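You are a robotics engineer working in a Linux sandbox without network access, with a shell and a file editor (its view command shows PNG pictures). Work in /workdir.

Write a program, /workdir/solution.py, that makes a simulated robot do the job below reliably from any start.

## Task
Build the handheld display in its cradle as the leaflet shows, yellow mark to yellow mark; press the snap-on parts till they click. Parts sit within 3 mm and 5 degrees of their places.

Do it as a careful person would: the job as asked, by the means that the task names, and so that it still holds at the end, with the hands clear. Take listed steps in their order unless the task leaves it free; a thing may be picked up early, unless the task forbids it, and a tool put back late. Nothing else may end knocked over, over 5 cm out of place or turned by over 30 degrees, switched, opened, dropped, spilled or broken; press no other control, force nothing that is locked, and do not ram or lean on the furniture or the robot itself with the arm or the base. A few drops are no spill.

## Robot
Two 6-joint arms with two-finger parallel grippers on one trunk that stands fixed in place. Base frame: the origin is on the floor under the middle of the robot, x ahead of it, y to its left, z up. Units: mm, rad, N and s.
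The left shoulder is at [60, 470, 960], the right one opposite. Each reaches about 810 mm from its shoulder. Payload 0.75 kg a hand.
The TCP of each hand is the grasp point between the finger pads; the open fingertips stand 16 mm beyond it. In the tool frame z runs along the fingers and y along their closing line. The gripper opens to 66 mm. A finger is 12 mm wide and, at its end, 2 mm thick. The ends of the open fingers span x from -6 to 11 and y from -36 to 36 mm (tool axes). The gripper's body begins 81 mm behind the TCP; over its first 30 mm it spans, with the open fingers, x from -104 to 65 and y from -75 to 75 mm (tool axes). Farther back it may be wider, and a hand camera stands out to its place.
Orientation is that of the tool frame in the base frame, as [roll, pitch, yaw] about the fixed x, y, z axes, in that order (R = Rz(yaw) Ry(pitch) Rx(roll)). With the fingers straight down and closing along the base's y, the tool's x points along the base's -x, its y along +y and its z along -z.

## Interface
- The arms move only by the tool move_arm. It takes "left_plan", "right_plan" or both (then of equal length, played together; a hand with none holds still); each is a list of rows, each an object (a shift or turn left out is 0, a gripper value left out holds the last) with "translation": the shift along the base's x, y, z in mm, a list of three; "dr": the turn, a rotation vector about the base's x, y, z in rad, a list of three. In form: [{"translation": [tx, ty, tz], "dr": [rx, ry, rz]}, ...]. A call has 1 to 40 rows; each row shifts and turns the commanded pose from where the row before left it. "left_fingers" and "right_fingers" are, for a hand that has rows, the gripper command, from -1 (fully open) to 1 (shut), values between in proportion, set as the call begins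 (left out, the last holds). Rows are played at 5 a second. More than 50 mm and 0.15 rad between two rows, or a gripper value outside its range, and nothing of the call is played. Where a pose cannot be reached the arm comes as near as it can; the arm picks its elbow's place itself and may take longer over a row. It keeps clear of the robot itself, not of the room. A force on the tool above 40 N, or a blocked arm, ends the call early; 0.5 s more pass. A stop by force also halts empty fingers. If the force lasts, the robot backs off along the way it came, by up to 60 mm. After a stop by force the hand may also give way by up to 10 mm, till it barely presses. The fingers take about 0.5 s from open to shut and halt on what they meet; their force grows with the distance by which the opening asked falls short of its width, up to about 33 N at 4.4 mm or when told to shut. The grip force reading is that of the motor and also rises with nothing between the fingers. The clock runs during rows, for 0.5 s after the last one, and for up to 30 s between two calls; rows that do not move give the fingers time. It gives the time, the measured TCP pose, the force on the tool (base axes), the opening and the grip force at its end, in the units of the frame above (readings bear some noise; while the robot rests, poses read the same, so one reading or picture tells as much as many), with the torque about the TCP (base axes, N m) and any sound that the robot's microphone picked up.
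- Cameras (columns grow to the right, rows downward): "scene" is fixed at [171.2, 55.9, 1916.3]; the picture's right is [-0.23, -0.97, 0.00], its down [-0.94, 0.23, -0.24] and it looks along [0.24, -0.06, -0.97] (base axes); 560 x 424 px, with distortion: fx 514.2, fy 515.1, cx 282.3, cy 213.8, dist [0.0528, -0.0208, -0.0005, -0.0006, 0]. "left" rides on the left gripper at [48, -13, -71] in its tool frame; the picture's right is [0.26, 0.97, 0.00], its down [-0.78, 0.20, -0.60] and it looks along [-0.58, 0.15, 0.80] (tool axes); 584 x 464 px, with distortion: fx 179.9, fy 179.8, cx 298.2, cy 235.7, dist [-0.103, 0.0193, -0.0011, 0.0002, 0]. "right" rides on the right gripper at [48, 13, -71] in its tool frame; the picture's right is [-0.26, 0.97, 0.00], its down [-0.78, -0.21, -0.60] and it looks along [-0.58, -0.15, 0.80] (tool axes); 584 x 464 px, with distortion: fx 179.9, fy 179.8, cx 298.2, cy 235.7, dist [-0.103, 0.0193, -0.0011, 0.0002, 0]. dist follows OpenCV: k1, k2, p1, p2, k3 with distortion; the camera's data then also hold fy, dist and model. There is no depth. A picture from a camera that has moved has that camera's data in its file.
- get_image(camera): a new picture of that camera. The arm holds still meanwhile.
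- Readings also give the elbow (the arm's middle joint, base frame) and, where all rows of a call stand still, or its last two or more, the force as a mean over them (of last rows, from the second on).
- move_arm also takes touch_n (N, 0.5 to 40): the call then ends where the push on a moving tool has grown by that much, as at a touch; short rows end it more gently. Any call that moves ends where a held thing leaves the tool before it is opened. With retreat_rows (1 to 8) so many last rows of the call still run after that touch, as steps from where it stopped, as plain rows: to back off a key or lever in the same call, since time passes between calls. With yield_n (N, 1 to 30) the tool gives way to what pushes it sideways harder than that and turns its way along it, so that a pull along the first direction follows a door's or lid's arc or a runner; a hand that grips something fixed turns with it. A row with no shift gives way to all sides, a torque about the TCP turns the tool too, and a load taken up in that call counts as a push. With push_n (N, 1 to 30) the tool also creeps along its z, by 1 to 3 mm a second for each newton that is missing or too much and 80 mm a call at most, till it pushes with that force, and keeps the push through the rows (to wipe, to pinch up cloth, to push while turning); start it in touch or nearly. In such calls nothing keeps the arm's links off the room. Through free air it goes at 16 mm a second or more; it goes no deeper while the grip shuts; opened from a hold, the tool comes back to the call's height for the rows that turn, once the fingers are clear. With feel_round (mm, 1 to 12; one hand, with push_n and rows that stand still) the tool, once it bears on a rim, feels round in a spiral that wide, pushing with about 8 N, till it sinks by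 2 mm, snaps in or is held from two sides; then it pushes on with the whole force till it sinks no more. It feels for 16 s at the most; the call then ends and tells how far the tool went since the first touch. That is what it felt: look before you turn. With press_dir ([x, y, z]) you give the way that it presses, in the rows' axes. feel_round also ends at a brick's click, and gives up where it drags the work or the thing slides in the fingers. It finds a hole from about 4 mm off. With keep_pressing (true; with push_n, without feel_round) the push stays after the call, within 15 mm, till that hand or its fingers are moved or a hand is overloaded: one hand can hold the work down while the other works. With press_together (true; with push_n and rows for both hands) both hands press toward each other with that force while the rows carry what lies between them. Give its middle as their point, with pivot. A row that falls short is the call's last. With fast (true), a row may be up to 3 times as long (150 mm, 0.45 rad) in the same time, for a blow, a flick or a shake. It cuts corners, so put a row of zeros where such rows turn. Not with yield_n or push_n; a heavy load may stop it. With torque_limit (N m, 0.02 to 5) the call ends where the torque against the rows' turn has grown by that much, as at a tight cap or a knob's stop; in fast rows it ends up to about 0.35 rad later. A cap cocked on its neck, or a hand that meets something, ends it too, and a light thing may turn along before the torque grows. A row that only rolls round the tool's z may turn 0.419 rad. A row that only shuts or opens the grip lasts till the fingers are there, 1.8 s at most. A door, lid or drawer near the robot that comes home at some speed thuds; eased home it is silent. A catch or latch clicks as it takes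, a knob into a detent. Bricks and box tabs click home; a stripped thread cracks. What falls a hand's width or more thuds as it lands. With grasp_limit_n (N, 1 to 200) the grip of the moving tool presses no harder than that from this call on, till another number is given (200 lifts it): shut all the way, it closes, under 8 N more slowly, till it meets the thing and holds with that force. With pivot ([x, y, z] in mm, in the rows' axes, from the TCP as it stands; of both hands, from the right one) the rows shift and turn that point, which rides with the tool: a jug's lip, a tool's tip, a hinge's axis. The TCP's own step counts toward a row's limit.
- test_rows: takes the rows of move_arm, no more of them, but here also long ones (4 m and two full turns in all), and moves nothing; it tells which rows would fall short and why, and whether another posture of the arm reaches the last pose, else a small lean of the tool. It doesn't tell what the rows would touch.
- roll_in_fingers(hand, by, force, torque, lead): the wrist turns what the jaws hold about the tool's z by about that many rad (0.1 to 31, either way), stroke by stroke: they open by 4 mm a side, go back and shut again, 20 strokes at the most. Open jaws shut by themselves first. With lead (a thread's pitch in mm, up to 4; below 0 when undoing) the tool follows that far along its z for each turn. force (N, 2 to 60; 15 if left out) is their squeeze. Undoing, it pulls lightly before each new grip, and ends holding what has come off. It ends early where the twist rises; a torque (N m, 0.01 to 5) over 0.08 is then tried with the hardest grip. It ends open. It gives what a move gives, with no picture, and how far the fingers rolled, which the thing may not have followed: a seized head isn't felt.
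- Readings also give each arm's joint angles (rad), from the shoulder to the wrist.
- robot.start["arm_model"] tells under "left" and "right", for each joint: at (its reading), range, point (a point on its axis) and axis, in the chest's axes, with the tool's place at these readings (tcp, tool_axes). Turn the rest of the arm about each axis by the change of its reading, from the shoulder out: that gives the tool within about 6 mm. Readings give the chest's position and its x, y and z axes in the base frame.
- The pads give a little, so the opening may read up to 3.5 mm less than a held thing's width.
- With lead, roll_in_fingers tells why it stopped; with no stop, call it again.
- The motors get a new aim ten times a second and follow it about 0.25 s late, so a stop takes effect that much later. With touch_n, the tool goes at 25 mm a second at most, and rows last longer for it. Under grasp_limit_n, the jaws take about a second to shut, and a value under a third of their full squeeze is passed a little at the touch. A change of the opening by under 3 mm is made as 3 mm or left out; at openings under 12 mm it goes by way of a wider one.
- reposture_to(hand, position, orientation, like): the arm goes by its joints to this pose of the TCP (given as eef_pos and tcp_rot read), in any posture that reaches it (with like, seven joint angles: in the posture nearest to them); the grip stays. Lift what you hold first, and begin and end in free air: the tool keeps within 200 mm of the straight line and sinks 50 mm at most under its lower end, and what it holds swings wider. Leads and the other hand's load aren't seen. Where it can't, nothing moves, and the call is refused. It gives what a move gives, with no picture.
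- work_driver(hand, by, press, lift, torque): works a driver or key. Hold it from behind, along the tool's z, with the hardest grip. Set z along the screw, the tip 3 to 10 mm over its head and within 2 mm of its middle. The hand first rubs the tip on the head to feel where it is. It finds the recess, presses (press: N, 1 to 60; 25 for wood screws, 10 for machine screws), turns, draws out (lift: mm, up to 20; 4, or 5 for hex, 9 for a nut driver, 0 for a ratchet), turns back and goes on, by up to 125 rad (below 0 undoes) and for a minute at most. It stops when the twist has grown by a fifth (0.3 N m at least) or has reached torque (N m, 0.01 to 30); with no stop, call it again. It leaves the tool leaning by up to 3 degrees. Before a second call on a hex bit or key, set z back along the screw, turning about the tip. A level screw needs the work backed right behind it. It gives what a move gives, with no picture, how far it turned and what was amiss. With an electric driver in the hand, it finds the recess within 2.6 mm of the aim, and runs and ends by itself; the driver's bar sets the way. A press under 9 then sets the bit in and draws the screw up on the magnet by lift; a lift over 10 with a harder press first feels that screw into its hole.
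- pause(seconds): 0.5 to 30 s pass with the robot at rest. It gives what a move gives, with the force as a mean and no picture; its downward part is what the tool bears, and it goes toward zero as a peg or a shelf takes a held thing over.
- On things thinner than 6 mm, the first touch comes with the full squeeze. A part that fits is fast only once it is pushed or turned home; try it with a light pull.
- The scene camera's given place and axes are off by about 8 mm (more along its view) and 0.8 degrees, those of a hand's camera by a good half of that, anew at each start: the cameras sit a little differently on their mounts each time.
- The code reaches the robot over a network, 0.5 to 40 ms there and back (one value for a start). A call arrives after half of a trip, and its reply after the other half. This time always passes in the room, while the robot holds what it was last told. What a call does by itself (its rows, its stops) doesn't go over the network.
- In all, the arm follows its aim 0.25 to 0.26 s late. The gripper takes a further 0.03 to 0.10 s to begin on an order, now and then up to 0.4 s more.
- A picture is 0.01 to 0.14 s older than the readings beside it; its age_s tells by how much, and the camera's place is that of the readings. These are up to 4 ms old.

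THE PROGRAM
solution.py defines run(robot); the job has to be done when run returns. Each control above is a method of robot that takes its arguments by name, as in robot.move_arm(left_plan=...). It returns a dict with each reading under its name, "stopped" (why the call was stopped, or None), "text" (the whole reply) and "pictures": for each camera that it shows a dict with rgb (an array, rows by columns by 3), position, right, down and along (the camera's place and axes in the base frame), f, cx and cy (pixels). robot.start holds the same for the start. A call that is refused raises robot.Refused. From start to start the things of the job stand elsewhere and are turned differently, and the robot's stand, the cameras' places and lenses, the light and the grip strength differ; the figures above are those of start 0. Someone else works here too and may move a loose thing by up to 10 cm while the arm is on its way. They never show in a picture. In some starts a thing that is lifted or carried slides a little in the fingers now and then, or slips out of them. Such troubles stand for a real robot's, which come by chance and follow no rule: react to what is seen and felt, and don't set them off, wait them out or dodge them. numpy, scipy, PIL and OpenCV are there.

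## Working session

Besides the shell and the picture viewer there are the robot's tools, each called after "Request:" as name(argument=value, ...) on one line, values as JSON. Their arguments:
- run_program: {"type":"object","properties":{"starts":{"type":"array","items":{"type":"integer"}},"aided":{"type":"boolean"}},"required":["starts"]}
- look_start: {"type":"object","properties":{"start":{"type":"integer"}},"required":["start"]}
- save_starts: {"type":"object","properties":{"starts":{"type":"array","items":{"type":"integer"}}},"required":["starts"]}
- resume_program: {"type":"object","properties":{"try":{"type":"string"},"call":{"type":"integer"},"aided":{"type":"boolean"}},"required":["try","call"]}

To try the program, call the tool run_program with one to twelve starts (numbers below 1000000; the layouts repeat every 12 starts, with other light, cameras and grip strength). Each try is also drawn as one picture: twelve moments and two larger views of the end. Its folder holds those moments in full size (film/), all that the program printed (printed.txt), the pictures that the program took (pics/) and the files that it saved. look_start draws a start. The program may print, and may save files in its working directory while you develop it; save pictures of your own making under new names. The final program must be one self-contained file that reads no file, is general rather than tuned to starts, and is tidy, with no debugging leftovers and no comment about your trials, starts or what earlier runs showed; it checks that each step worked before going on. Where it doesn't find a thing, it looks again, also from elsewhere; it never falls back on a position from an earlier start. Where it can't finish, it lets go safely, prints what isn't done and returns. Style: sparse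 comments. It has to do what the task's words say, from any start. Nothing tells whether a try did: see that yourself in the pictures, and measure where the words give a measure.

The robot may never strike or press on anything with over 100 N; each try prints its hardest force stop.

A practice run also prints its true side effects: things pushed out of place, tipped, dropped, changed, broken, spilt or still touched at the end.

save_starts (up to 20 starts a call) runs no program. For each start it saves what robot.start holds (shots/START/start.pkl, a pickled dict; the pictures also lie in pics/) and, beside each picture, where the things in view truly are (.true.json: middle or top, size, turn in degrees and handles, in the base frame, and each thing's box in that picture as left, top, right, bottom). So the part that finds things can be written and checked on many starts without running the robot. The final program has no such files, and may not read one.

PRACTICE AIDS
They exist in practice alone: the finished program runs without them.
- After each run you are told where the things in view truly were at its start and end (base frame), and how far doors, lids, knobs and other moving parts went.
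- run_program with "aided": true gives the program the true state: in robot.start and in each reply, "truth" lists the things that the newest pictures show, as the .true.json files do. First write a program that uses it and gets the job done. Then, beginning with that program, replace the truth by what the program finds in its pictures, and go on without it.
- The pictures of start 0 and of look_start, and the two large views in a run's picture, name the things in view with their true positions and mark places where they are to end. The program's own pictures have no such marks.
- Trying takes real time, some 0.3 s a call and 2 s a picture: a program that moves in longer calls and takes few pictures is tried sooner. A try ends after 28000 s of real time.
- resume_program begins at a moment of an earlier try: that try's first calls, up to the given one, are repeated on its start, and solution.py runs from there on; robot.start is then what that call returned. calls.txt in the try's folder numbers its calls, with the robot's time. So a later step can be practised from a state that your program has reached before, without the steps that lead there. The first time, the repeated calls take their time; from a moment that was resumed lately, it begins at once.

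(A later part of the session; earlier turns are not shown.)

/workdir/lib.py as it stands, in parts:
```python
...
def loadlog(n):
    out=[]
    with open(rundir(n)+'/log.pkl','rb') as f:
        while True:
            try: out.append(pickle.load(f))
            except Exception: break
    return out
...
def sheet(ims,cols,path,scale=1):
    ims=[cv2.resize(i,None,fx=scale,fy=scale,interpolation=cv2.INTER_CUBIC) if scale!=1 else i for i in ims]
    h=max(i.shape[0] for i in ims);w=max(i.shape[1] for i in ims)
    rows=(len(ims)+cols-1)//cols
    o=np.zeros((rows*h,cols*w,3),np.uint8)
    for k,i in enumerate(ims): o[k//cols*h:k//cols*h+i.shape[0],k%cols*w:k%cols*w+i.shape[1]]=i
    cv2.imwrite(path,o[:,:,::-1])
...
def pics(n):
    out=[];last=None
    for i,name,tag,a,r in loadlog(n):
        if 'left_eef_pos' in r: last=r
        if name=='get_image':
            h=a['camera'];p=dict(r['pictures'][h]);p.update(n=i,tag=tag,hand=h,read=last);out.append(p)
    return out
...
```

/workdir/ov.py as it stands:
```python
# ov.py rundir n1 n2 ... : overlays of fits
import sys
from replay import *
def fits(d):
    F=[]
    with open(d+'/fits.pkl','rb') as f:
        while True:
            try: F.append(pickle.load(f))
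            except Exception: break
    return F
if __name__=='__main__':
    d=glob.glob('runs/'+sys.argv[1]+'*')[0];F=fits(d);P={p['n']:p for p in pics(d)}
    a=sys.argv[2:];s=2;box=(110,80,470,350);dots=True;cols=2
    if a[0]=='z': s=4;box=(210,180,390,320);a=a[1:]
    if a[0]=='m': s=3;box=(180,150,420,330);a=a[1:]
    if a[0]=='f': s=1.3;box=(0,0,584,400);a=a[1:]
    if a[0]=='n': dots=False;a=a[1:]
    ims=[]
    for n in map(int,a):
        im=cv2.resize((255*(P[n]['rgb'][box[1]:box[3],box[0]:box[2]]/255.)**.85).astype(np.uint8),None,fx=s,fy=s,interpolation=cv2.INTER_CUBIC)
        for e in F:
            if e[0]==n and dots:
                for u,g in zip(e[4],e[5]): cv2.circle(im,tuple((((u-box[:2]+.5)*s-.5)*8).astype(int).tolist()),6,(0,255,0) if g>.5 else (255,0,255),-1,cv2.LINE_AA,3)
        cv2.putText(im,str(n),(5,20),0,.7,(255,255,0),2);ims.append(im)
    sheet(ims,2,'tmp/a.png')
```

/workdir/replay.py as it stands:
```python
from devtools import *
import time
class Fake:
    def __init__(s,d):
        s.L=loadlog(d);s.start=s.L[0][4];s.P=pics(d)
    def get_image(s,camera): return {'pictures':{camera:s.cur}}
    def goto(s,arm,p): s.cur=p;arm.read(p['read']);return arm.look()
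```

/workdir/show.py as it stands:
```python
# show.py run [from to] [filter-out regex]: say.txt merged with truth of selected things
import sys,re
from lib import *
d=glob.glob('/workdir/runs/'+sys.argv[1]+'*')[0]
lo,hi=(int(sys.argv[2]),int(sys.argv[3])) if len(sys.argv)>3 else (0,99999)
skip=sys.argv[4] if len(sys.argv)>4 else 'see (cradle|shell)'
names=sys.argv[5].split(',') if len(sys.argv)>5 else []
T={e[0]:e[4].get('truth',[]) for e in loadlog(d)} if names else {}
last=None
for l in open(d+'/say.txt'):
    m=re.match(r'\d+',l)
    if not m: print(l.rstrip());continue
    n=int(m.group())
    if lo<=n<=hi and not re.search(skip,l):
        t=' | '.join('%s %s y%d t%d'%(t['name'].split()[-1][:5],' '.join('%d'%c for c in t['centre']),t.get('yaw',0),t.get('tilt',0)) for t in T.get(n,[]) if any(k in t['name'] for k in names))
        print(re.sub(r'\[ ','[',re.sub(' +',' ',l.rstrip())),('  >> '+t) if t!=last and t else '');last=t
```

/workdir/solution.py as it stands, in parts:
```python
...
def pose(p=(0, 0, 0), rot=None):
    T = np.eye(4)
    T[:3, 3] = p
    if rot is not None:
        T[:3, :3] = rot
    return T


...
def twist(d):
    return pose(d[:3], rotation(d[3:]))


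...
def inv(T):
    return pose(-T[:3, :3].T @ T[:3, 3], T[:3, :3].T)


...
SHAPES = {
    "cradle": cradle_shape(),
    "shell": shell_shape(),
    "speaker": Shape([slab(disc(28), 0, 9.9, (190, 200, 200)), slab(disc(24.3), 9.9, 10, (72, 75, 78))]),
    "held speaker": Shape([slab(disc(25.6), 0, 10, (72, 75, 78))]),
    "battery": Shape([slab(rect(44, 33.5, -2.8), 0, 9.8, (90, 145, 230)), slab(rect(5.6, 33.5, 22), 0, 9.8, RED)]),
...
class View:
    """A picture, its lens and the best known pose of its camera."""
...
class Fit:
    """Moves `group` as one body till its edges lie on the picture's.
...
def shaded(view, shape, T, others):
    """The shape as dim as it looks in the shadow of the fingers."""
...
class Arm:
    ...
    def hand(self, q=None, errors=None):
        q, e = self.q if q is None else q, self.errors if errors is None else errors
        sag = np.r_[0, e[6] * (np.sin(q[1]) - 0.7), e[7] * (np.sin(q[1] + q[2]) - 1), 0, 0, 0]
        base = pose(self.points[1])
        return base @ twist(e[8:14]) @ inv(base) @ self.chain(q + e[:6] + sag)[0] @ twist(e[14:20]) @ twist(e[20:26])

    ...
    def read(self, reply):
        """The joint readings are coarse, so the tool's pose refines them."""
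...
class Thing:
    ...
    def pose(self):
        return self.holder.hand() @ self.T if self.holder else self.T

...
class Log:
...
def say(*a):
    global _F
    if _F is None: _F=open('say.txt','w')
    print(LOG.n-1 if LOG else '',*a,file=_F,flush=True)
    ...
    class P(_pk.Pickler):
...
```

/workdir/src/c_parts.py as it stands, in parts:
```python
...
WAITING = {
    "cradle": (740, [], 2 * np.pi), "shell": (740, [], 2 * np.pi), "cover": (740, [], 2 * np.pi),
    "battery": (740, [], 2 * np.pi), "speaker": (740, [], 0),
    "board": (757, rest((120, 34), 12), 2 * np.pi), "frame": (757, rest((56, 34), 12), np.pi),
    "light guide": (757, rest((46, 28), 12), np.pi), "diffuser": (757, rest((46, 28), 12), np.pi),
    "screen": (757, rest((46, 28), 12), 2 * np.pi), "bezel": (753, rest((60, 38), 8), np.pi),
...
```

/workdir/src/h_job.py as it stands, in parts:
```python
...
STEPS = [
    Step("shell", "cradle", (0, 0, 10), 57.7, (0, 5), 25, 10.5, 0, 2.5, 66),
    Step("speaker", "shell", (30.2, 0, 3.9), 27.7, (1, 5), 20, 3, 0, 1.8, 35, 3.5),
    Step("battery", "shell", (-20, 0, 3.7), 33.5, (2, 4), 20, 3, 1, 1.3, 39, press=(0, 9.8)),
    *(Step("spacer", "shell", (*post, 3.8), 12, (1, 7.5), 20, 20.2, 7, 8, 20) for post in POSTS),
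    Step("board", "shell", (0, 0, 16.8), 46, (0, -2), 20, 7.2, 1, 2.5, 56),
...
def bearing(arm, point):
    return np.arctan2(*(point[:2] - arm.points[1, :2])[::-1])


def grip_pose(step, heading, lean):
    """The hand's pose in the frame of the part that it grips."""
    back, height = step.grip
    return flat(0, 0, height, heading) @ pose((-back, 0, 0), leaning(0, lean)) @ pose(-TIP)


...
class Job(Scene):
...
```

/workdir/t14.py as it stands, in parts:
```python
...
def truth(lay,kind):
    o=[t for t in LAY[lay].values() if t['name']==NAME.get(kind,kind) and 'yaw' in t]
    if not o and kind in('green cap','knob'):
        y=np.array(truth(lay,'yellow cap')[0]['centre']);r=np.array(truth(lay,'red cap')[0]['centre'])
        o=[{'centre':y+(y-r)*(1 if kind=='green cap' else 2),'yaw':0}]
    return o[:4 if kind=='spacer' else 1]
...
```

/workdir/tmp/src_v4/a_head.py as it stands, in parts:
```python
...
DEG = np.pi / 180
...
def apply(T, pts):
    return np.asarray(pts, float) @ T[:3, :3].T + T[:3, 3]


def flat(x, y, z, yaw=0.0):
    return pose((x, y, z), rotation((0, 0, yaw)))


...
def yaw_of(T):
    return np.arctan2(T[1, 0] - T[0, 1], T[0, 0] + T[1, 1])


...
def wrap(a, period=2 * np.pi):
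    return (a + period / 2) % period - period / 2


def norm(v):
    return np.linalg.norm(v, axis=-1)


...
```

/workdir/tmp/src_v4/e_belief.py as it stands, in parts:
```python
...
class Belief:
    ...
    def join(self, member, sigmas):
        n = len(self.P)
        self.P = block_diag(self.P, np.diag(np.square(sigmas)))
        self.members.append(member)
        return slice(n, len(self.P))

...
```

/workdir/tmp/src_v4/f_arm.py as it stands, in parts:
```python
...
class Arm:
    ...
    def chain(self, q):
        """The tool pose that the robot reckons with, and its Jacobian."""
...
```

```bash
cd /workdir && python3 show.py 031_start129 584 660 'see (cradle|shell|board)' 'diffuser' | cut -c1-170; python3 show.py 031_start129 275 308 'see (cradle|shell|board)' | cut -c1-150; cat t14.py
```

```text
584 see frame OK 0.88 n77 s2 [-0.1 -0.4 0.4 0.1 0.2 2.3]   >> diffu 485 334 757 y-76 t0
584 see light guide OK 0.91 n18 s4 [0. -0.8 -0.1 -0. 0. 0.9] 
584 left True [-0. -0.4 -0. 0. 0. 0.3] 
584 CHECKPOINT 10 
584 diffuser left [30. 180. 0.] 
588 see diffuser OK 0.93 n95 s1 [1.8 -0.6 -0.3 -0.7 1.6 -10. ] 
591 see diffuser OK 0.92 n79 s1 [0.4 -0.2 -0.3 0.4 -0.5 -1.4] 
591 nudge [0.6 0.8 14. ] F [-4.9 1. 3.2] 
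592 nudge [0.5 -0.1 11.2] F [-5.7 0.7 3.4] 
593 nudge [1. -0.1 8.5] F [-5. 0.2 3.8] 
594 nudge [0.8 0.1 6. ] F [1.8 0. 2.9] 
595 nudge [0.3 0.2 3.7] F [0.4 0.5 3.7] 
596 nudge [-0.5 -0.1 1.7] F [-3.6 1. 3.2] 
597 nudge [0.3 -0.2 0.8] F [0.1 1.1 3.6] 
598 nudge [-0.1 -0.3 -0.4] F [-2.1 0.5 3. ] 
599 gripped 39.6 4.6 [-3.3 -0.3 4.8]   >> diffu 485 333 758 y-76 t0
604 see frame OK 0.82 n54 s2 [-0.1 -0.2 -0.3 1.7 -0.9 2.4]   >> diffu 379 -16 823 y-90 t5
604 see diffuser OK 0.92 n62 s0 [0.2 -0.1 -0.1 1.3 0.5 -1.8] 
607 see frame OK 0.89 n15 s1 [-0.1 0. 0.1 0.1 0.1 -2.5]   >> diffu 498 11 814 y-89 t5
607 see diffuser OK 0.82 n59 s0 [-0.1 0. -0.1 -2. 0.4 2. ] 
609 see frame OK 0.88 n31 s1 [-0. -0.1 0.1 -0.1 -0.3 1. ]   >> diffu 497 11 795 y-90 t6
609 see diffuser OK 0.73 n59 s155 [0. -0.6 4.9 -21.9 -140.7 -2.5] 
609 hover [-1.1 -1.5 21.8 -106.3 -83.5 3.2] 
609 nudge [0.4 -0.5 23.6] F [3. -2.7 2.2] 
610 nudge [-0.1 0.2 20.1] F [-5.6 3.1 1.5]   >> diffu 497 12 792 y-90 t6
611 nudge [-0.8 0.9 15.3] F [-10.4 9. 2.4]   >> diffu 496 13 787 y-90 t6
612 nudge [-0.1 0.7 11. ] F [-8.5 7.5 2.4]   >> diffu 496 12 783 y-89 t6
613 nudge [0.9 -0.4 10.8] F [-5.1 4.7 3.9]   >> diffu 497 11 783 y-89 t6
614 nudge [1.2 -0.7 10.5] F [-11. 9.5 4.9]   >> diffu 498 11 782 y-89 t6
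615 nudge [2. -1.3 10.4] F [9.6 -6.4 9.2]   >> diffu 499 10 782 y-89 t5
615 down [-0.3 -0. 8.3 -102.8 -94.9 5.4] 
617 TROUBLE a pose is out of reach   >> diffu 498 11 820 y-90 t5
619 nudge [2.1 -1.4 18.2] F [1.7 -0.3 3.1]   >> diffu 486 333 771 y-76 t8
620 nudge [0.4 0.7 15.3] F [1.9 0.2 2.6]   >> diffu 485 335 768 y-76 t8
621 nudge [-0.4 0.5 13.1] F [-1.6 0.8 2.4]   >> diffu 484 335 765 y-76 t8
622 nudge [-0.6 -0. 9.1] F [-2.4 0. 3.4]   >> diffu 484 334 762 y-76 t8
623 nudge [0.7 -0.6 7.7] F [-0.1 1.4 3.7]   >> diffu 485 334 760 y-76 t6
624 nudge [0.1 -0.4 5.3] F [-0.9 0.3 4.1]   >> diffu 484 334 758 y-76 t1
625 nudge [0.3 -0.5 5.1] F [-1.1 0.1 5.7]   >> diffu 485 334 758 y-76 t1
626 nudge [0.4 -0.4 2.8] F [-4.4 1.2 6.9]   >> diffu 484 334 757 y-76 t0
628 diffuser left [30. 0. 0.]   >> diffu 485 334 757 y-76 t0
632 see diffuser OK 0.92 n95 s0 [0.5 -0.1 -0.5 0.1 5.9 4.6] 
635 see diffuser OK 0.92 n79 s1 [-0.2 -0.2 -0.1 2.5 -0.4 1.3] 
635 nudge [1.1 -0.5 13.3] F [-5.3 2.2 3.8] 
636 nudge [0.9 -0.3 10.5] F [-4.7 0.1 3.8] 
637 nudge [-0.8 0.4 7.9] F [2.8 0.7 3.1] 
638 nudge [-1. 0.7 3.6] F [1.4 1.3 2.5] 
639 nudge [0.8 -1.2 2. ] F [-7.6 0.9 2.3] 
640 nudge [0.6 0. 2.3] F [-4.4 -0.9 0.9] 
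641 nudge [0.2 -0.2 0.6] F [-3.4 -1. 4.3] 
642 nudge [0. 0.2 0.1] F [-3.8 -1. 2.8] 
643 gripped 40.0 2.9 [-4.1 0.6 2.3]   >> diffu 485 334 758 y-76 t0
648 see frame OK 0.82 n54 s3 [0.2 0.5 -0.4 -2.6 0.8 -4.6]   >> diffu 381 -19 826 y-89 t5
648 see diffuser OK 0.92 n64 s0 [0.2 -0.1 -0.2 -1.3 3.2 4.9] 
651 see frame OK 0.87 n16 s2 [0.1 0.5 0.2 -0.1 0.3 -1.9]   >> diffu 500 11 815 y-90 t5
651 see diffuser OK 0.76 n61 s0 [0. -0. -0.1 -3.2 5.6 -0.2] 
653 see frame OK 0.83 n35 s2 [-0. 0.3 0.3 0.4 0.5 -4.4]   >> diffu 497 11 792 y-90 t6
653 see diffuser NO 0.57 n62 s0 [0.7 -0.1 2.6 6.1 -13. 0.2] 
653 hover [-2.4 -3. 14.3 -83.1 59.1 2.1] 
653 nudge [-1.3 0.8 12.4] F [-3.2 2.8 1.9] 
654 nudge [0.6 -0.8 11.3] F [-12.4 10.9 1.3]   >> diffu 499 10 791 y-90 t6
655 nudge [0.4 0.5 7. ] F [3.6 -3.2 1.5]   >> diffu 499 11 787 y-90 t6
656 nudge [0.2 0.4 2.3] F [-7.5 7.1 3.4]   >> diffu 498 11 783 y-90 t6
657 nudge [0.4 0.1 2.1] F [-10.2 9.8 5.5]   >> diffu 498 11 782 y-90 t6
658 nudge [0.9 -0.2 1.9] F [-11.7 11.5 5.6]   >> diffu 499 10 782 y-89 t6
658 slide [-1.6 -0.9 0.4] F [-11.7 11.5 5.6] 
659 slide [0.7 1. 0.7] F [-13.7 12.5 6.1]   >> diffu 501 8 782 y-89 t5
659 down [0.9 0.9 3.8 -77.7 52.4 6.3] 
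275 see spacer OK 0.52 n28 s2 [-0.3 0.1 1. 4.6 14.7 0. ] 
279 see spacer NO 0.47 n25 s0 [0. 0.2 0.6 -2. 0.9 0. ] 
281 see spacer NO 0.55 n25 s0 [-0.2 0.1 0.4 -8.2 18.7 0. ] 
281 hover [0.1 1.1 36.8 0.3 -6. 4.2] 
281 nudge [-0.9 0.6 29.8] F [2.9 2.6 2.8] 
282 nudge [0.5 -1.1 24.3] F [-3.2 -1.7 1.9] 
283 nudge [-1.7 0.4 21.6] F [0.5 1.2 1.9] 
284 nudge [-0. -1.8 18.2] F [-7.8 -7.5 2.2] 
285 nudge [-1.4 -1.5 13.6] F [-6. -6.3 3.5] 
286 nudge [-0.5 2.8 13.2] F [-4. -4.4 3. ] 
287 nudge [1. 1. 13.3] F [3.6 5.3 3.1] 
288 nudge [2.8 2.4 12.3] F [8. 10.5 7.4] 
288 down [3.5 -1.2 19.3 0.9 -15.3 2.9] 
292 see spacer NO 0.45 n25 s0 [-0.8 0. 0.6 -5.4 86.5 -0.1] 
294 see spacer NO 0.47 n27 s0 [-0.8 0. 0. -6.7 93.7 -0.3] 
294 hover [0.1 -0.4 40.9 -3.6 -8.1 0.9] 
294 nudge [0.3 -0.2 33.9] F [1.9 1.7 2.9] 
295 nudge [-1.6 -0.1 28.2] F [-6.9 -8.1 2.2] 
296 nudge [-0.2 -0.4 23.7] F [1.5 1.2 1.9] 
297 nudge [0.4 -0.3 22.3] F [0.7 -0.5 3. ] 
298 nudge [-1.3 0.3 18.5] F [-4.5 -5.6 3. ] 
299 nudge [0.3 -0.4 16.8] F [-0.5 0.6 3.1] 
300 nudge [-0.1 -0.2 15.1] F [-1.7 -1.3 2.9] 
301 nudge [-0.7 -0.5 12.7] F [-8. -8. 3.1] 
302 nudge [0.1 0.4 10.6] F [-5. -4.8 4.7] 
303 nudge [0.2 0.3 8.3] F [-3.3 -2.3 2.8] 
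304 nudge [0. 0.5 6.1] F [-2.4 -3. 3.1] 
305 nudge [-0.1 0.5 5.2] F [-2.4 -2.6 3.4] 
306 nudge [0.1 0.5 2.3] F [-10.5 -11.4 3.6] 
307 nudge [0.5 0.7 2.1] F [-11. -10.2 5.5] 
308 nudge [1.3 1.2 1.7] F [-4.6 -4.2 6.8] 
308 down [1.7 -0.5 8.7 -3.5 -12.3 4. ] 
from replay import *
import sys
G=load(*'abcdefgh');globals().update(G)
np.set_printoptions(precision=1,suppress=True,linewidth=220)
LAY=pickle.load(open('tmp/layouts.pkl','rb'))
NAME={'shell':'back shell','speaker':'round speaker','spacer':'white spacer','board':'circuit board','screen':'black screen','frame':'backlight frame','bezel':'steel bezel','cover':'front cover','red cap':'red key cap','yellow cap':'yellow key cap','green cap':'green key cap','knob':'black wheel cap'}
def truth(lay,kind):
    o=[t for t in LAY[lay].values() if t['name']==NAME.get(kind,kind) and 'yaw' in t]
    if not o and kind in('green cap','knob'):
        y=np.array(truth(lay,'yellow cap')[0]['centre']);r=np.array(truth(lay,'red cap')[0]['centre'])
        o=[{'centre':y+(y-r)*(1 if kind=='green cap' else 2),'yaw':0}]
    return o[:4 if kind=='spacer' else 1]
if __name__=='__main__':
  R=Fake(glob.glob('runs/018*')[0])
  for lay in map(int,sys.argv[1:]):
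    J=Job(R);J.built['cradle']=J.add('cradle',flat(500,-8,740,-np.pi/2));t0=time.time()
    for k in {s.kind for s in STEPS}:
        for t in truth(lay,k): J.add(k,flat(*t['centre'][:2],WAITING[k][0],t['yaw']*DEG))
    out=[]
    for step in STEPS:
        c=[t for t in J.things if t.kind==step.kind and not t.parent]
        if not c: out.append(step.kind+' missing');continue
        thing=c[0];seat=J.seat(step)
        try:
            arm,lean,a,b=J.plan(step,thing) or (_ for _ in ()).throw(Trouble())
            H=J.entry(arm,step)[0]@grip_pose(step,b,lean)
            if arm.solve(pose((*J.free_spot(thing)[:2],max(CARRY,H[2,3]+25)),H[:3,:3])) is None or arm.solve(raised(H,step.mouth+30)) is None: out.append('NOBESIDE')
            out.append('%s %s%.0f (%.0f/%.0f %.0f/%.0f)'%(step.kind[:5],arm.side[0],lean/DEG,wrap(a+yaw_of(thing.T))/DEG,J.headroom(thing.T@grip_pose(step,a,lean),min(step.width+14,66),thing),wrap(b+yaw_of(seat))/DEG,J.headroom(J.entry(arm,step)[0]@grip_pose(step,b,lean),step.spread,thing)))
        except Trouble as e: out.append(step.kind+' FAIL')
        thing.T=seat;thing.parent=J.built[step.base];J.built[step.kind]=thing
    print(lay,'%.0fs'%(time.time()-t0),'; '.join(out))
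```

```bash
cd /workdir && cat > t42.py <<'EOF'
from t14 import *
R=Fake(glob.glob('runs/018*')[0])
J=Job(R)
a=J.arms[0];print(a.points,a.range)
for q2 in (0.1,0.25,.35,.5): print(q2,norm(apply(a.chain(np.array([0,.5,q2,0,1,0]))[0],(0,0,-200))-a.points[1]))
for lay in range(12):
    out=[]
    for k in ('shell','battery','board','frame','light guide','diffuser','screen','bezel','cover','speaker','knob','red cap'):
        step=[s for s in STEPS if s.kind==k][0]
        for t in truth(lay,k):
            T=flat(*t['centre'][:2],WAITING[k][0],t['yaw']*DEG);best=[]
            for arm in J.arms:
              for h in ((0,180) if WAITING[k][2] else range(0,360,15)):
                inw=-arm.sign*wrap(yaw_of(T)+h*DEG-bearing(arm,T[:3,3]))/DEG
                if -100<inw<120: best.append(norm(apply(T@grip_pose(step,h*DEG,30*DEG),(0,0,-200))-arm.points[1]))
            if min(best)>545: out.append('%s %d (%d %d y%d)'%(k,min(best),*t['centre'][:2],t['yaw']))
    print(lay,'; '.join(out))
EOF
python3 t42.py; python3 - <<'EOF'
import sys; sys.path.insert(0,'/workdir')
from lib import *
import os
os.chdir('/workdir')
# smallest elbow reading seen in any run
m=[]
for d in sorted(glob.glob('runs/0[0-3]*'))[::3]:
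    try: L=loadlog(d)
    except Exception: continue
    m.append(min(min(e[4][s+'_joint angles'][3] for s in('left','right')) for e in L if 'left_joint angles' in e[4]))
print(np.sort(m)[:10])
EOF
```

```text
[[  60.1  470.1  911.9]
 [  60.1  470.1  959.9]
 [ 145.7  361.7 1232.8]
 [ 269.7  204.8 1228.6]
 [ 331.7  126.4 1226.6]
 [ 330.9  127.4 1121.8]] [[-3.1  3.1]
 [-1.8  1.2]
 [ 0.   3.1]
 [-3.1  3.1]
 [-1.8  2.2]
 [-3.1  3.1]]
0.1 604.9925545872097
0.25 605.478436697101
0.35 603.910693092722
0.5 598.7313773292584
0 red cap 554 (681 -241 y-87)
1 red cap 561 (677 -213 y-86)
2 
3 bezel 553 (582 301 y-111)
4 bezel 586 (646 296 y-88)
5 
6 red cap 549 (669 -226 y-88)
7 bezel 567 (623 279 y-89); red cap 545 (665 -228 y-93)
8 bezel 595 (633 247 y-96); red cap 554 (674 -225 y-90)
9 red cap 597 (705 -188 y-105)
10 bezel 587 (617 280 y-103); red cap 556 (677 -229 y-92)
11 bezel 584 (642 281 y-88)
[0.442 0.447 0.499 0.553 0.576 0.586 0.597 0.606 0.644 0.649]
```

```bash
cd /workdir && cat > t43.py <<'EOF'
from lib import *
for d,n,side,key in (('029_start134',139,'right','speaker'),('027_start121',638,'left','bezel'),('024_start114',867,'right','green'),('027_start124',893,'right','red key'),('029_start135',63,'right','shell'),('024_start115',78,'right','shell')):
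    L=loadlog('runs/'+d);print(d)
    for e in L[n-7:n+3]:
        r=e[4];k=e[3]
        print('  ',e[0],e[1][:5],len(k.get(side+'_plan',[])),'t%.1f'%r['clock'],np.round(r[side+'_eef_pos']),r[side+'_gripper_width'],r[side+'_grip_force'],[(x['centre'],x.get('tilt')) for x in r.get('truth',[]) if key in x['name']],(r['stopped'] or '')[:60],[l for l in r['text'].split('\n') if 'heard' in l])
EOF
python3 t43.py
```

```text
029_start134
   132 move_ 1 t301.2 [521. -29. 786.] 26.3 18.0 [([523.0, -24.0, 770.0], 1)]  []
   133 move_ 1 t301.9 [523. -28. 785.] 26.3 18.2 [([524.0, -22.0, 769.0], 0)]  []
   134 move_ 7 t303.9 [522. -29. 814.] 26.3 17.6 [([523.0, -23.0, 798.0], 0)]  []
   135 move_ 6 t305.6 [521. -29. 844.] 26.3 17.9 [([522.0, -23.0, 828.0], 0)]  []
   136 move_ 11 t308.4 [380. -11. 844.] 26.3 17.8 [([381.0, -4.0, 828.0], 1)]  []
   137 move_ 4 t309.7 [379. -10. 836.] 26.3 17.6 [([380.0, -4.0, 819.0], 0)]  []Traceback (most recent call last):
  File "/workdir/t43.py", line 6, in <module>
    print('  ',e[0],e[1][:5],len(k.get(side+'_plan',[])),'t%.1f'%r['clock'],np.round(r[side+'_eef_pos']),r[side+'_gripper_width'],r[side+'_grip_force'],[(x['centre'],x.get('tilt')) for x in r.get('truth',[]) if key in x['name']],(r['stopped'] or '')[:60],[l for l in r['text'].split('\n') if 'heard' in l])
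                                                                 ~^^^^^^^^^
KeyError: 'clock'
```

```bash
cd /workdir && sed -i "s/'t%.1f'%r\['clock'\]/'t%.1f'%r.get('clock',0)/; s/r=e\[4\];k=e\[3\]/r=e[4];k=e[3]\n        if 'clock' not in r: continue/; s/L\[n-7:n+3\]/L[n-4:n+3]/" t43.py && python3 t43.py
```

```text
029_start134
   135 move_ 6 t305.6 [521. -29. 844.] 26.3 17.9 [([522.0, -23.0, 828.0], 0)]  []
   136 move_ 11 t308.4 [380. -11. 844.] 26.3 17.8 [([381.0, -4.0, 828.0], 1)]  []
   137 move_ 4 t309.7 [379. -10. 836.] 26.3 17.6 [([380.0, -4.0, 819.0], 0)]  []
   139 move_ 7 t312.0 [460. -30. 833.] 0.0 10.4 [([377.0, 3.0, 745.0], 180)] stopped in row 4 (right hand): the held thing left the tool; []
   140 move_ 6 t313.7 [461. -30. 860.] 0.0 10.4 [([377.0, 3.0, 745.0], 180)]  []
   141 repos 0 t314.5 [461. -30. 860.] 0.0 9.9 [([377.0, 3.0, 745.0], 180)]  []
027_start121
   634 move_ 1 t934.1 [587. 348. 778.] 66.0 0.0 [([578.0, 331.0, 756.0], 0)]  []
   635 move_ 10 t937.8 [588. 349. 777.] 49.6 9.6 [([579.0, 331.0, 756.0], 0)]  []
   636 move_ 12 t940.8 [587. 348. 846.] 49.6 9.7 [([579.0, 332.0, 823.0], 0)]  []
   637 move_ 3 t941.9 [586. 348. 856.] 49.6 9.8 [([579.0, 333.0, 833.0], 0)]  []
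   638 move_ 21 t947.1 [433.   4. 856.] 22.6 0.1 [([437.0, 8.0, 753.0], 15)] stopped in row 19 (left hand): the held thing left the tool; []
   639 move_ 27 t953.1 [388. 507. 947.] 0.0 10.8 [([437.0, 8.0, 753.0], 15)]  []
   640 move_ 0 t958.7 [386. 508. 947.] 0.0 11.3 [([437.0, 8.0, 753.0], 15)]  []
024_start114
   863 move_ 1 t1178.7 [480. -41. 810.] 11.3 17.2 [([485.0, -37.0, 794.0], 1)]  []
   865 move_ 6 t1180.8 [480. -41. 846.] 11.3 17.3 [([485.0, -37.0, 830.0], 1)]  []
   866 move_ 5 t1182.7 [419. -10. 847.] 0.0 5.7 [([352.0, -56.0, 747.0], 93)] stopped in row 5 (right hand): the held thing left the tool; ['heard: thud']
   867 move_ 5 t1184.2 [415.  -9. 832.] 0.0 4.8 [([349.0, -55.0, 746.0], 88)]  []
   868 move_ 3 t1185.8 [414. -10. 832.] 65.9 0.0 [([349.0, -55.0, 746.0], 88)]  []
   869 move_ 8 t1187.9 [412.  -8. 889.] 65.9 0.1 [([349.0, -55.0, 746.0], 88)]  []
027_start124
   889 move_ 0 t1250.2 [ 386. -519.  937.] 65.9 0.0 [([602.0, -47.0, 746.0], 95)]  []
   890 move_ 0 t1250.9 [ 386. -519.  937.] 65.9 0.1 [([602.0, -47.0, 746.0], 95)]  []
   891 move_ 0 t1251.7 [ 386. -519.  937.] 65.9 0.1 [([602.0, -47.0, 746.0], 95)]  []
   892 move_ 0 t1252.7 [ 386. -519.  937.] 65.9 0.0 [([602.0, -47.0, 746.0], 95)]  []
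   893 move_ 0 t1256.0 [ 386. -519.  938.] 65.9 0.1 [([602.0, -47.0, 746.0], 95)]  []
   894 move_ 0 t1257.9 [ 385. -519.  938.] 65.9 0.1 [([602.0, -47.0, 746.0], 95)]  []
   895 move_ 0 t1258.8 [ 385. -519.  938.] 65.9 0.0 [([602.0, -47.0, 746.0], 95)]  []
029_start135
   59 move_ 1 t207.7 [ 368. -247.  762.] 66.0 0.1 [([368.0, -240.0, 752.0], 0)]  []
   60 move_ 1 t208.4 [ 368. -247.  761.] 66.0 0.1 [([368.0, -240.0, 752.0], 0)]  []
   61 move_ 1 t209.1 [ 368. -246.  760.] 66.0 0.1 [([368.0, -240.0, 752.0], 0)]  []
   62 move_ 10 t211.9 [ 369. -246.  760.] 57.0 22.3 [([369.0, -240.0, 752.0], 0)]  []
   63 move_ 13 t214.8 [ 368. -243.  805.] 4.7 0.2 [([370.0, -239.0, 752.0], 0)] stopped in row 8 (right hand): the held thing left the tool; []
   64 move_ 6 t216.6 [ 364. -245.  826.] 0.0 25.5 [([370.0, -239.0, 752.0], 0)]  []
   65 repos 0 t217.3 [ 366. -244.  832.] 0.0 25.9 [([370.0, -239.0, 752.0], 0)]  []
024_start115
   74 move_ 1 t193.6 [ 341. -230.  774.] 65.9 0.1 [([341.0, -216.0, 752.0], 0)]  []
   75 move_ 1 t194.3 [ 341. -228.  774.] 65.9 0.0 [([341.0, -216.0, 752.0], 0)]  []
   76 move_ 1 t195.1 [ 341. -230.  774.] 65.9 0.1 [([341.0, -216.0, 752.0], 0)]  []
   77 move_ 1 t195.9 [ 341. -230.  775.] 65.9 0.1 [([341.0, -216.0, 752.0], 0)]  []
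   78 move_ 10 t200.1 [ 342. -229.  776.] 0.0 25.7 [([341.0, -216.0, 752.0], 0)]  []
   79 move_ 3 t201.6 [ 342. -229.  776.] 65.9 0.1 [([341.0, -216.0, 752.0], 0)]  []
   80 move_ 12 t204.6 [ 343. -223.  895.] 65.9 0.1 [([341.0, -216.0, 752.0], 0)]  []
```

```bash
cd /workdir && python3 - <<'EOF'
from ov import *
d='runs/029_start134';P=pics(d)
ps=[p for p in P if p['n']>139][:5]
L=loadlog(d)
ims=[L[0][4]['pictures']['scene']['rgb']]+[p['rgb'] for p in ps]
print([p['n'] for p in ps])
sheet(ims,3,'tmp/a.png')
EOF
```

```text
[145, 150, 155, 160, 165]
```

View /workdir/tmp/a.png

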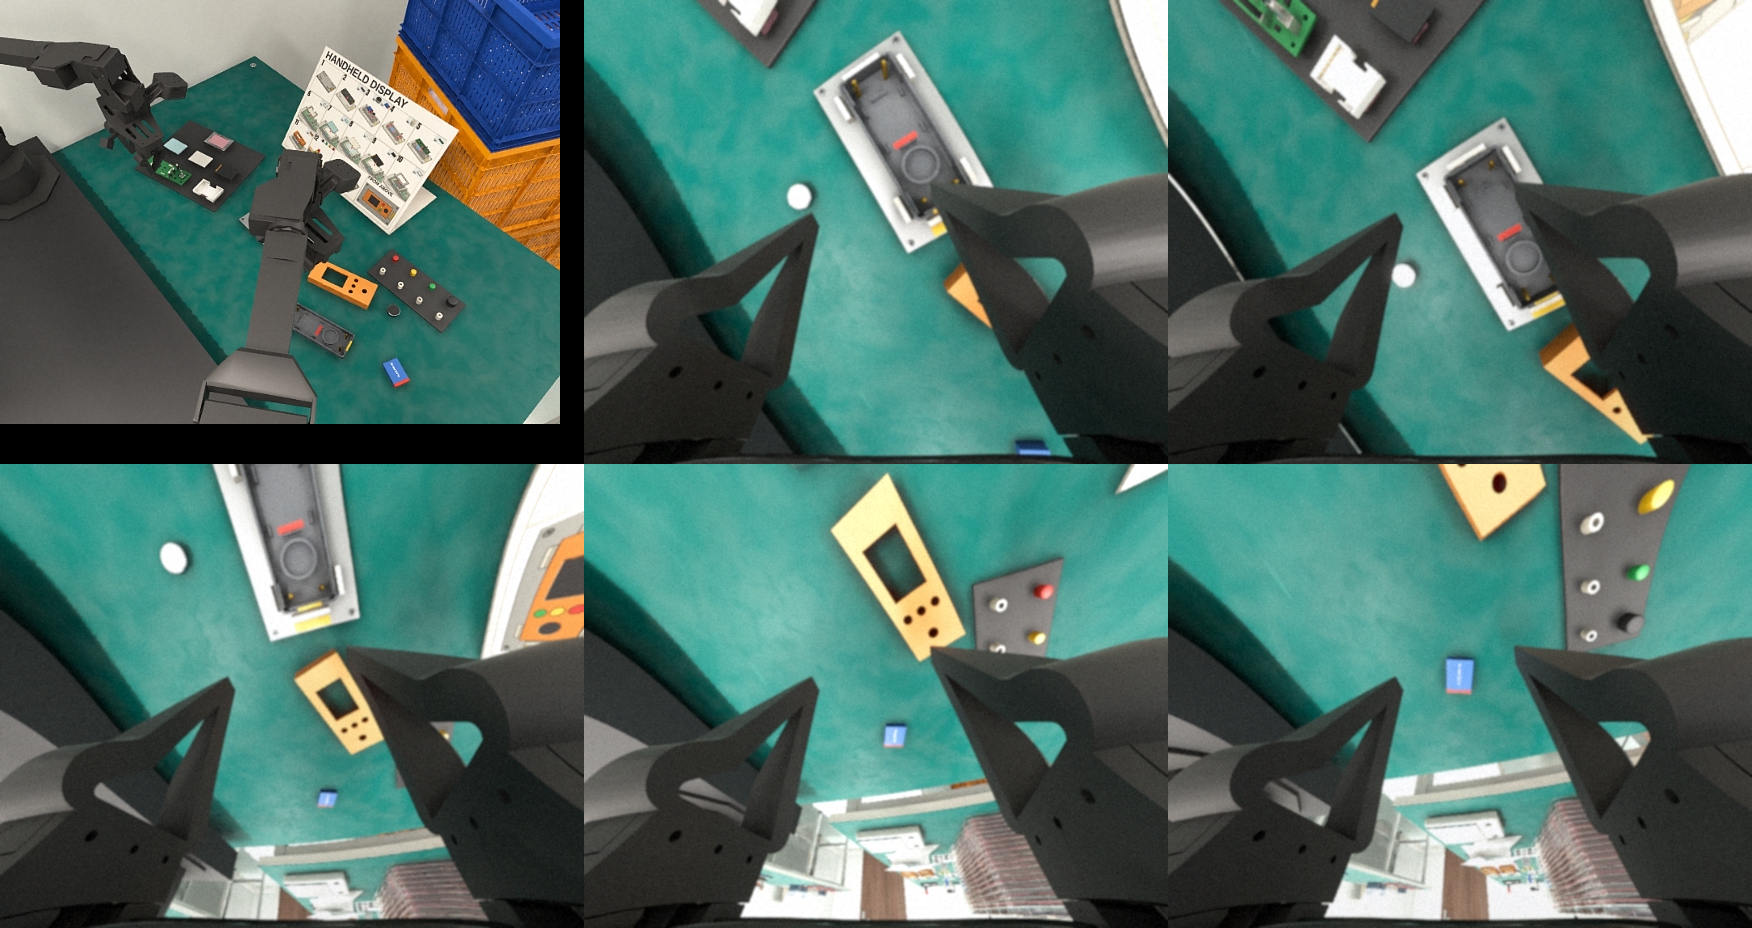

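```bash
cd /workdir && cat > t44.py <<'EOF'
from ov import *
import solution as S,re
np.set_printoptions(precision=1,suppress=True,linewidth=200)
for d in sorted(glob.glob('runs/02[467]*')+glob.glob('runs/031*')):
    F=fits(d);P=None;s=open(d+'/say.txt').read()
    for m in re.finditer(r'^(\d+) +see ([a-z ]+) (OK|NO) (\S+) n\d+ s(\d+) (.*)',s,re.M):
        n,kind=int(m.group(1)),m.group(2)
        if int(m.group(5))<=16 or kind=='speaker': continue
        e=[e for e in F if e[0]==n and e[2]==kind]
        if not e: continue
        e=e[0];step=[x for x in S.STEPS if x.kind==kind]
        if not step or abs(e[9]-step[0].width)>3 or S.norm(e[7][:3,3]-e[8][:3,3])>45 or e[7][2,3]<765: continue
        if P is None: P={p['n']:p for p in pics(d)}
        v=S.View(P[n]);v.T=e[6];hand=e[8]
        dv=np.array(m.group(6).strip('[] ').split(),float)/[1,1,1,1e3,1e3,1e3]
        T=e[7]@S.inv(S.twist(dv))
        others=[(S.SHAPES[a],b) for a,b in e[10] if S.norm(b[:3,3]-T[:3,3])>9 or a!=kind]+[(s_,hand@S.pose((0,sd*e[9]/2,0))) for sd,s_ in zip(S.SIDES,S.FINGERS)]
        sh=S.shaded(v,S.SHAPES[kind],T,others)
        f=S.Fit(v,[(sh,T)],T,np.diag(np.square([.4,.35,.6,.008,.01,.006])),others)
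        print(d[5:],n,kind,m.group(3),'loose',m.group(4),'tight %.2f'%f.score,'s',m.group(5),m.group(6),'hand',hand[:3,3].round())
EOF
python3 t44.py
```

```text
024_start112 454 light guide OK loose 0.79 tight 0.79 s 20 [ 0.9 -0.2  1.9 -8.7 29.3  4.9] hand [495.  19. 807.]
024_start113 288 spacer OK loose 0.73 tight 0.69 s 17 [-0.5  0.2  0.4 15.1  1.8 -0.1] hand [412. -10. 836.]
024_start113 533 diffuser OK loose 0.73 tight 0.70 s 34 [ -1.    0.6   2.1 -17.4 -11.6  -4.3] hand [500.  23. 795.]
024_start114 560 bezel OK loose 0.62 tight 0.56 s 19 [  0.4   0.2   1.  -15.6  72.   11.7] hand [502.  14. 826.]
024_start114 949 green cap NO loose 0.40 tight 0.15 s 246 [  5.    0.2   1.4 -13.8  26.6   0.4] hand [420. -11. 837.]
026_start116 339 spacer NO loose 0.43 tight 0.20 s 41 [  0.7   0.4   3.7 -16.1  14.6  -0. ] hand [ 617. -284.  835.]
026_start116 424 spacer OK loose 0.52 tight 0.52 s 19 [  0.2   0.6   2.8 -23.2  -8.2  -0.1] hand [396. -25. 837.]
026_start117 64 green cap OK loose 0.43 tight 0.35 s 19 [  0.7   0.4   2.1 -14.3 -26.4   0.1] hand [ 679. -296.  834.]
027_start121 484 light guide OK loose 0.64 tight 0.64 s 19 [  0.6   0.    0.9 -27.   61.7  13. ] hand [502.  24. 806.]
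027_start125 450 frame OK loose 0.73 tight 0.53 s 56 [ -0.7  -0.5  -1.4 -12.9  70.7 -19. ] hand [494.  41. 826.]
027_start127 183 battery OK loose 0.71 tight 0.51 s 27 [-0.7  0.  -4.3 -4.1 60.9 -0.8] hand [411. -15. 832.]
027_start127 524 light guide OK loose 0.77 tight 0.74 s 35 [ 0.3 -0.  -4.3  3.2 14.7 -0.4] hand [409. -16. 838.]
031_start129 609 diffuser OK loose 0.73 tight 0.56 s 155 [   0.    -0.6    4.9  -21.9 -140.7   -2.5] hand [501.  17. 807.]
```

```bash
cd /workdir && python3 - <<'EOF'
from ov import *
d='runs/031_start129';F=fits(d);P={p['n']:p for p in pics(d)}
ims=[]
for k in ('battery','knob','red cap','screen','bezel','speaker'):
    e=[e for e in F if e[2]==k][0:2]
    for x in e:
        c=x[4].mean(0).astype(int);r=45 if k not in('screen','bezel') else 75
        im=P[x[0]]['rgb'][c[1]-r:c[1]+r,c[0]-r:c[0]+r]
        ims.append(cv2.resize(im,(300,300),interpolation=cv2.INTER_CUBIC))
sheet(ims,4,'tmp/a.png')
EOF
```

```text
(no output)
```

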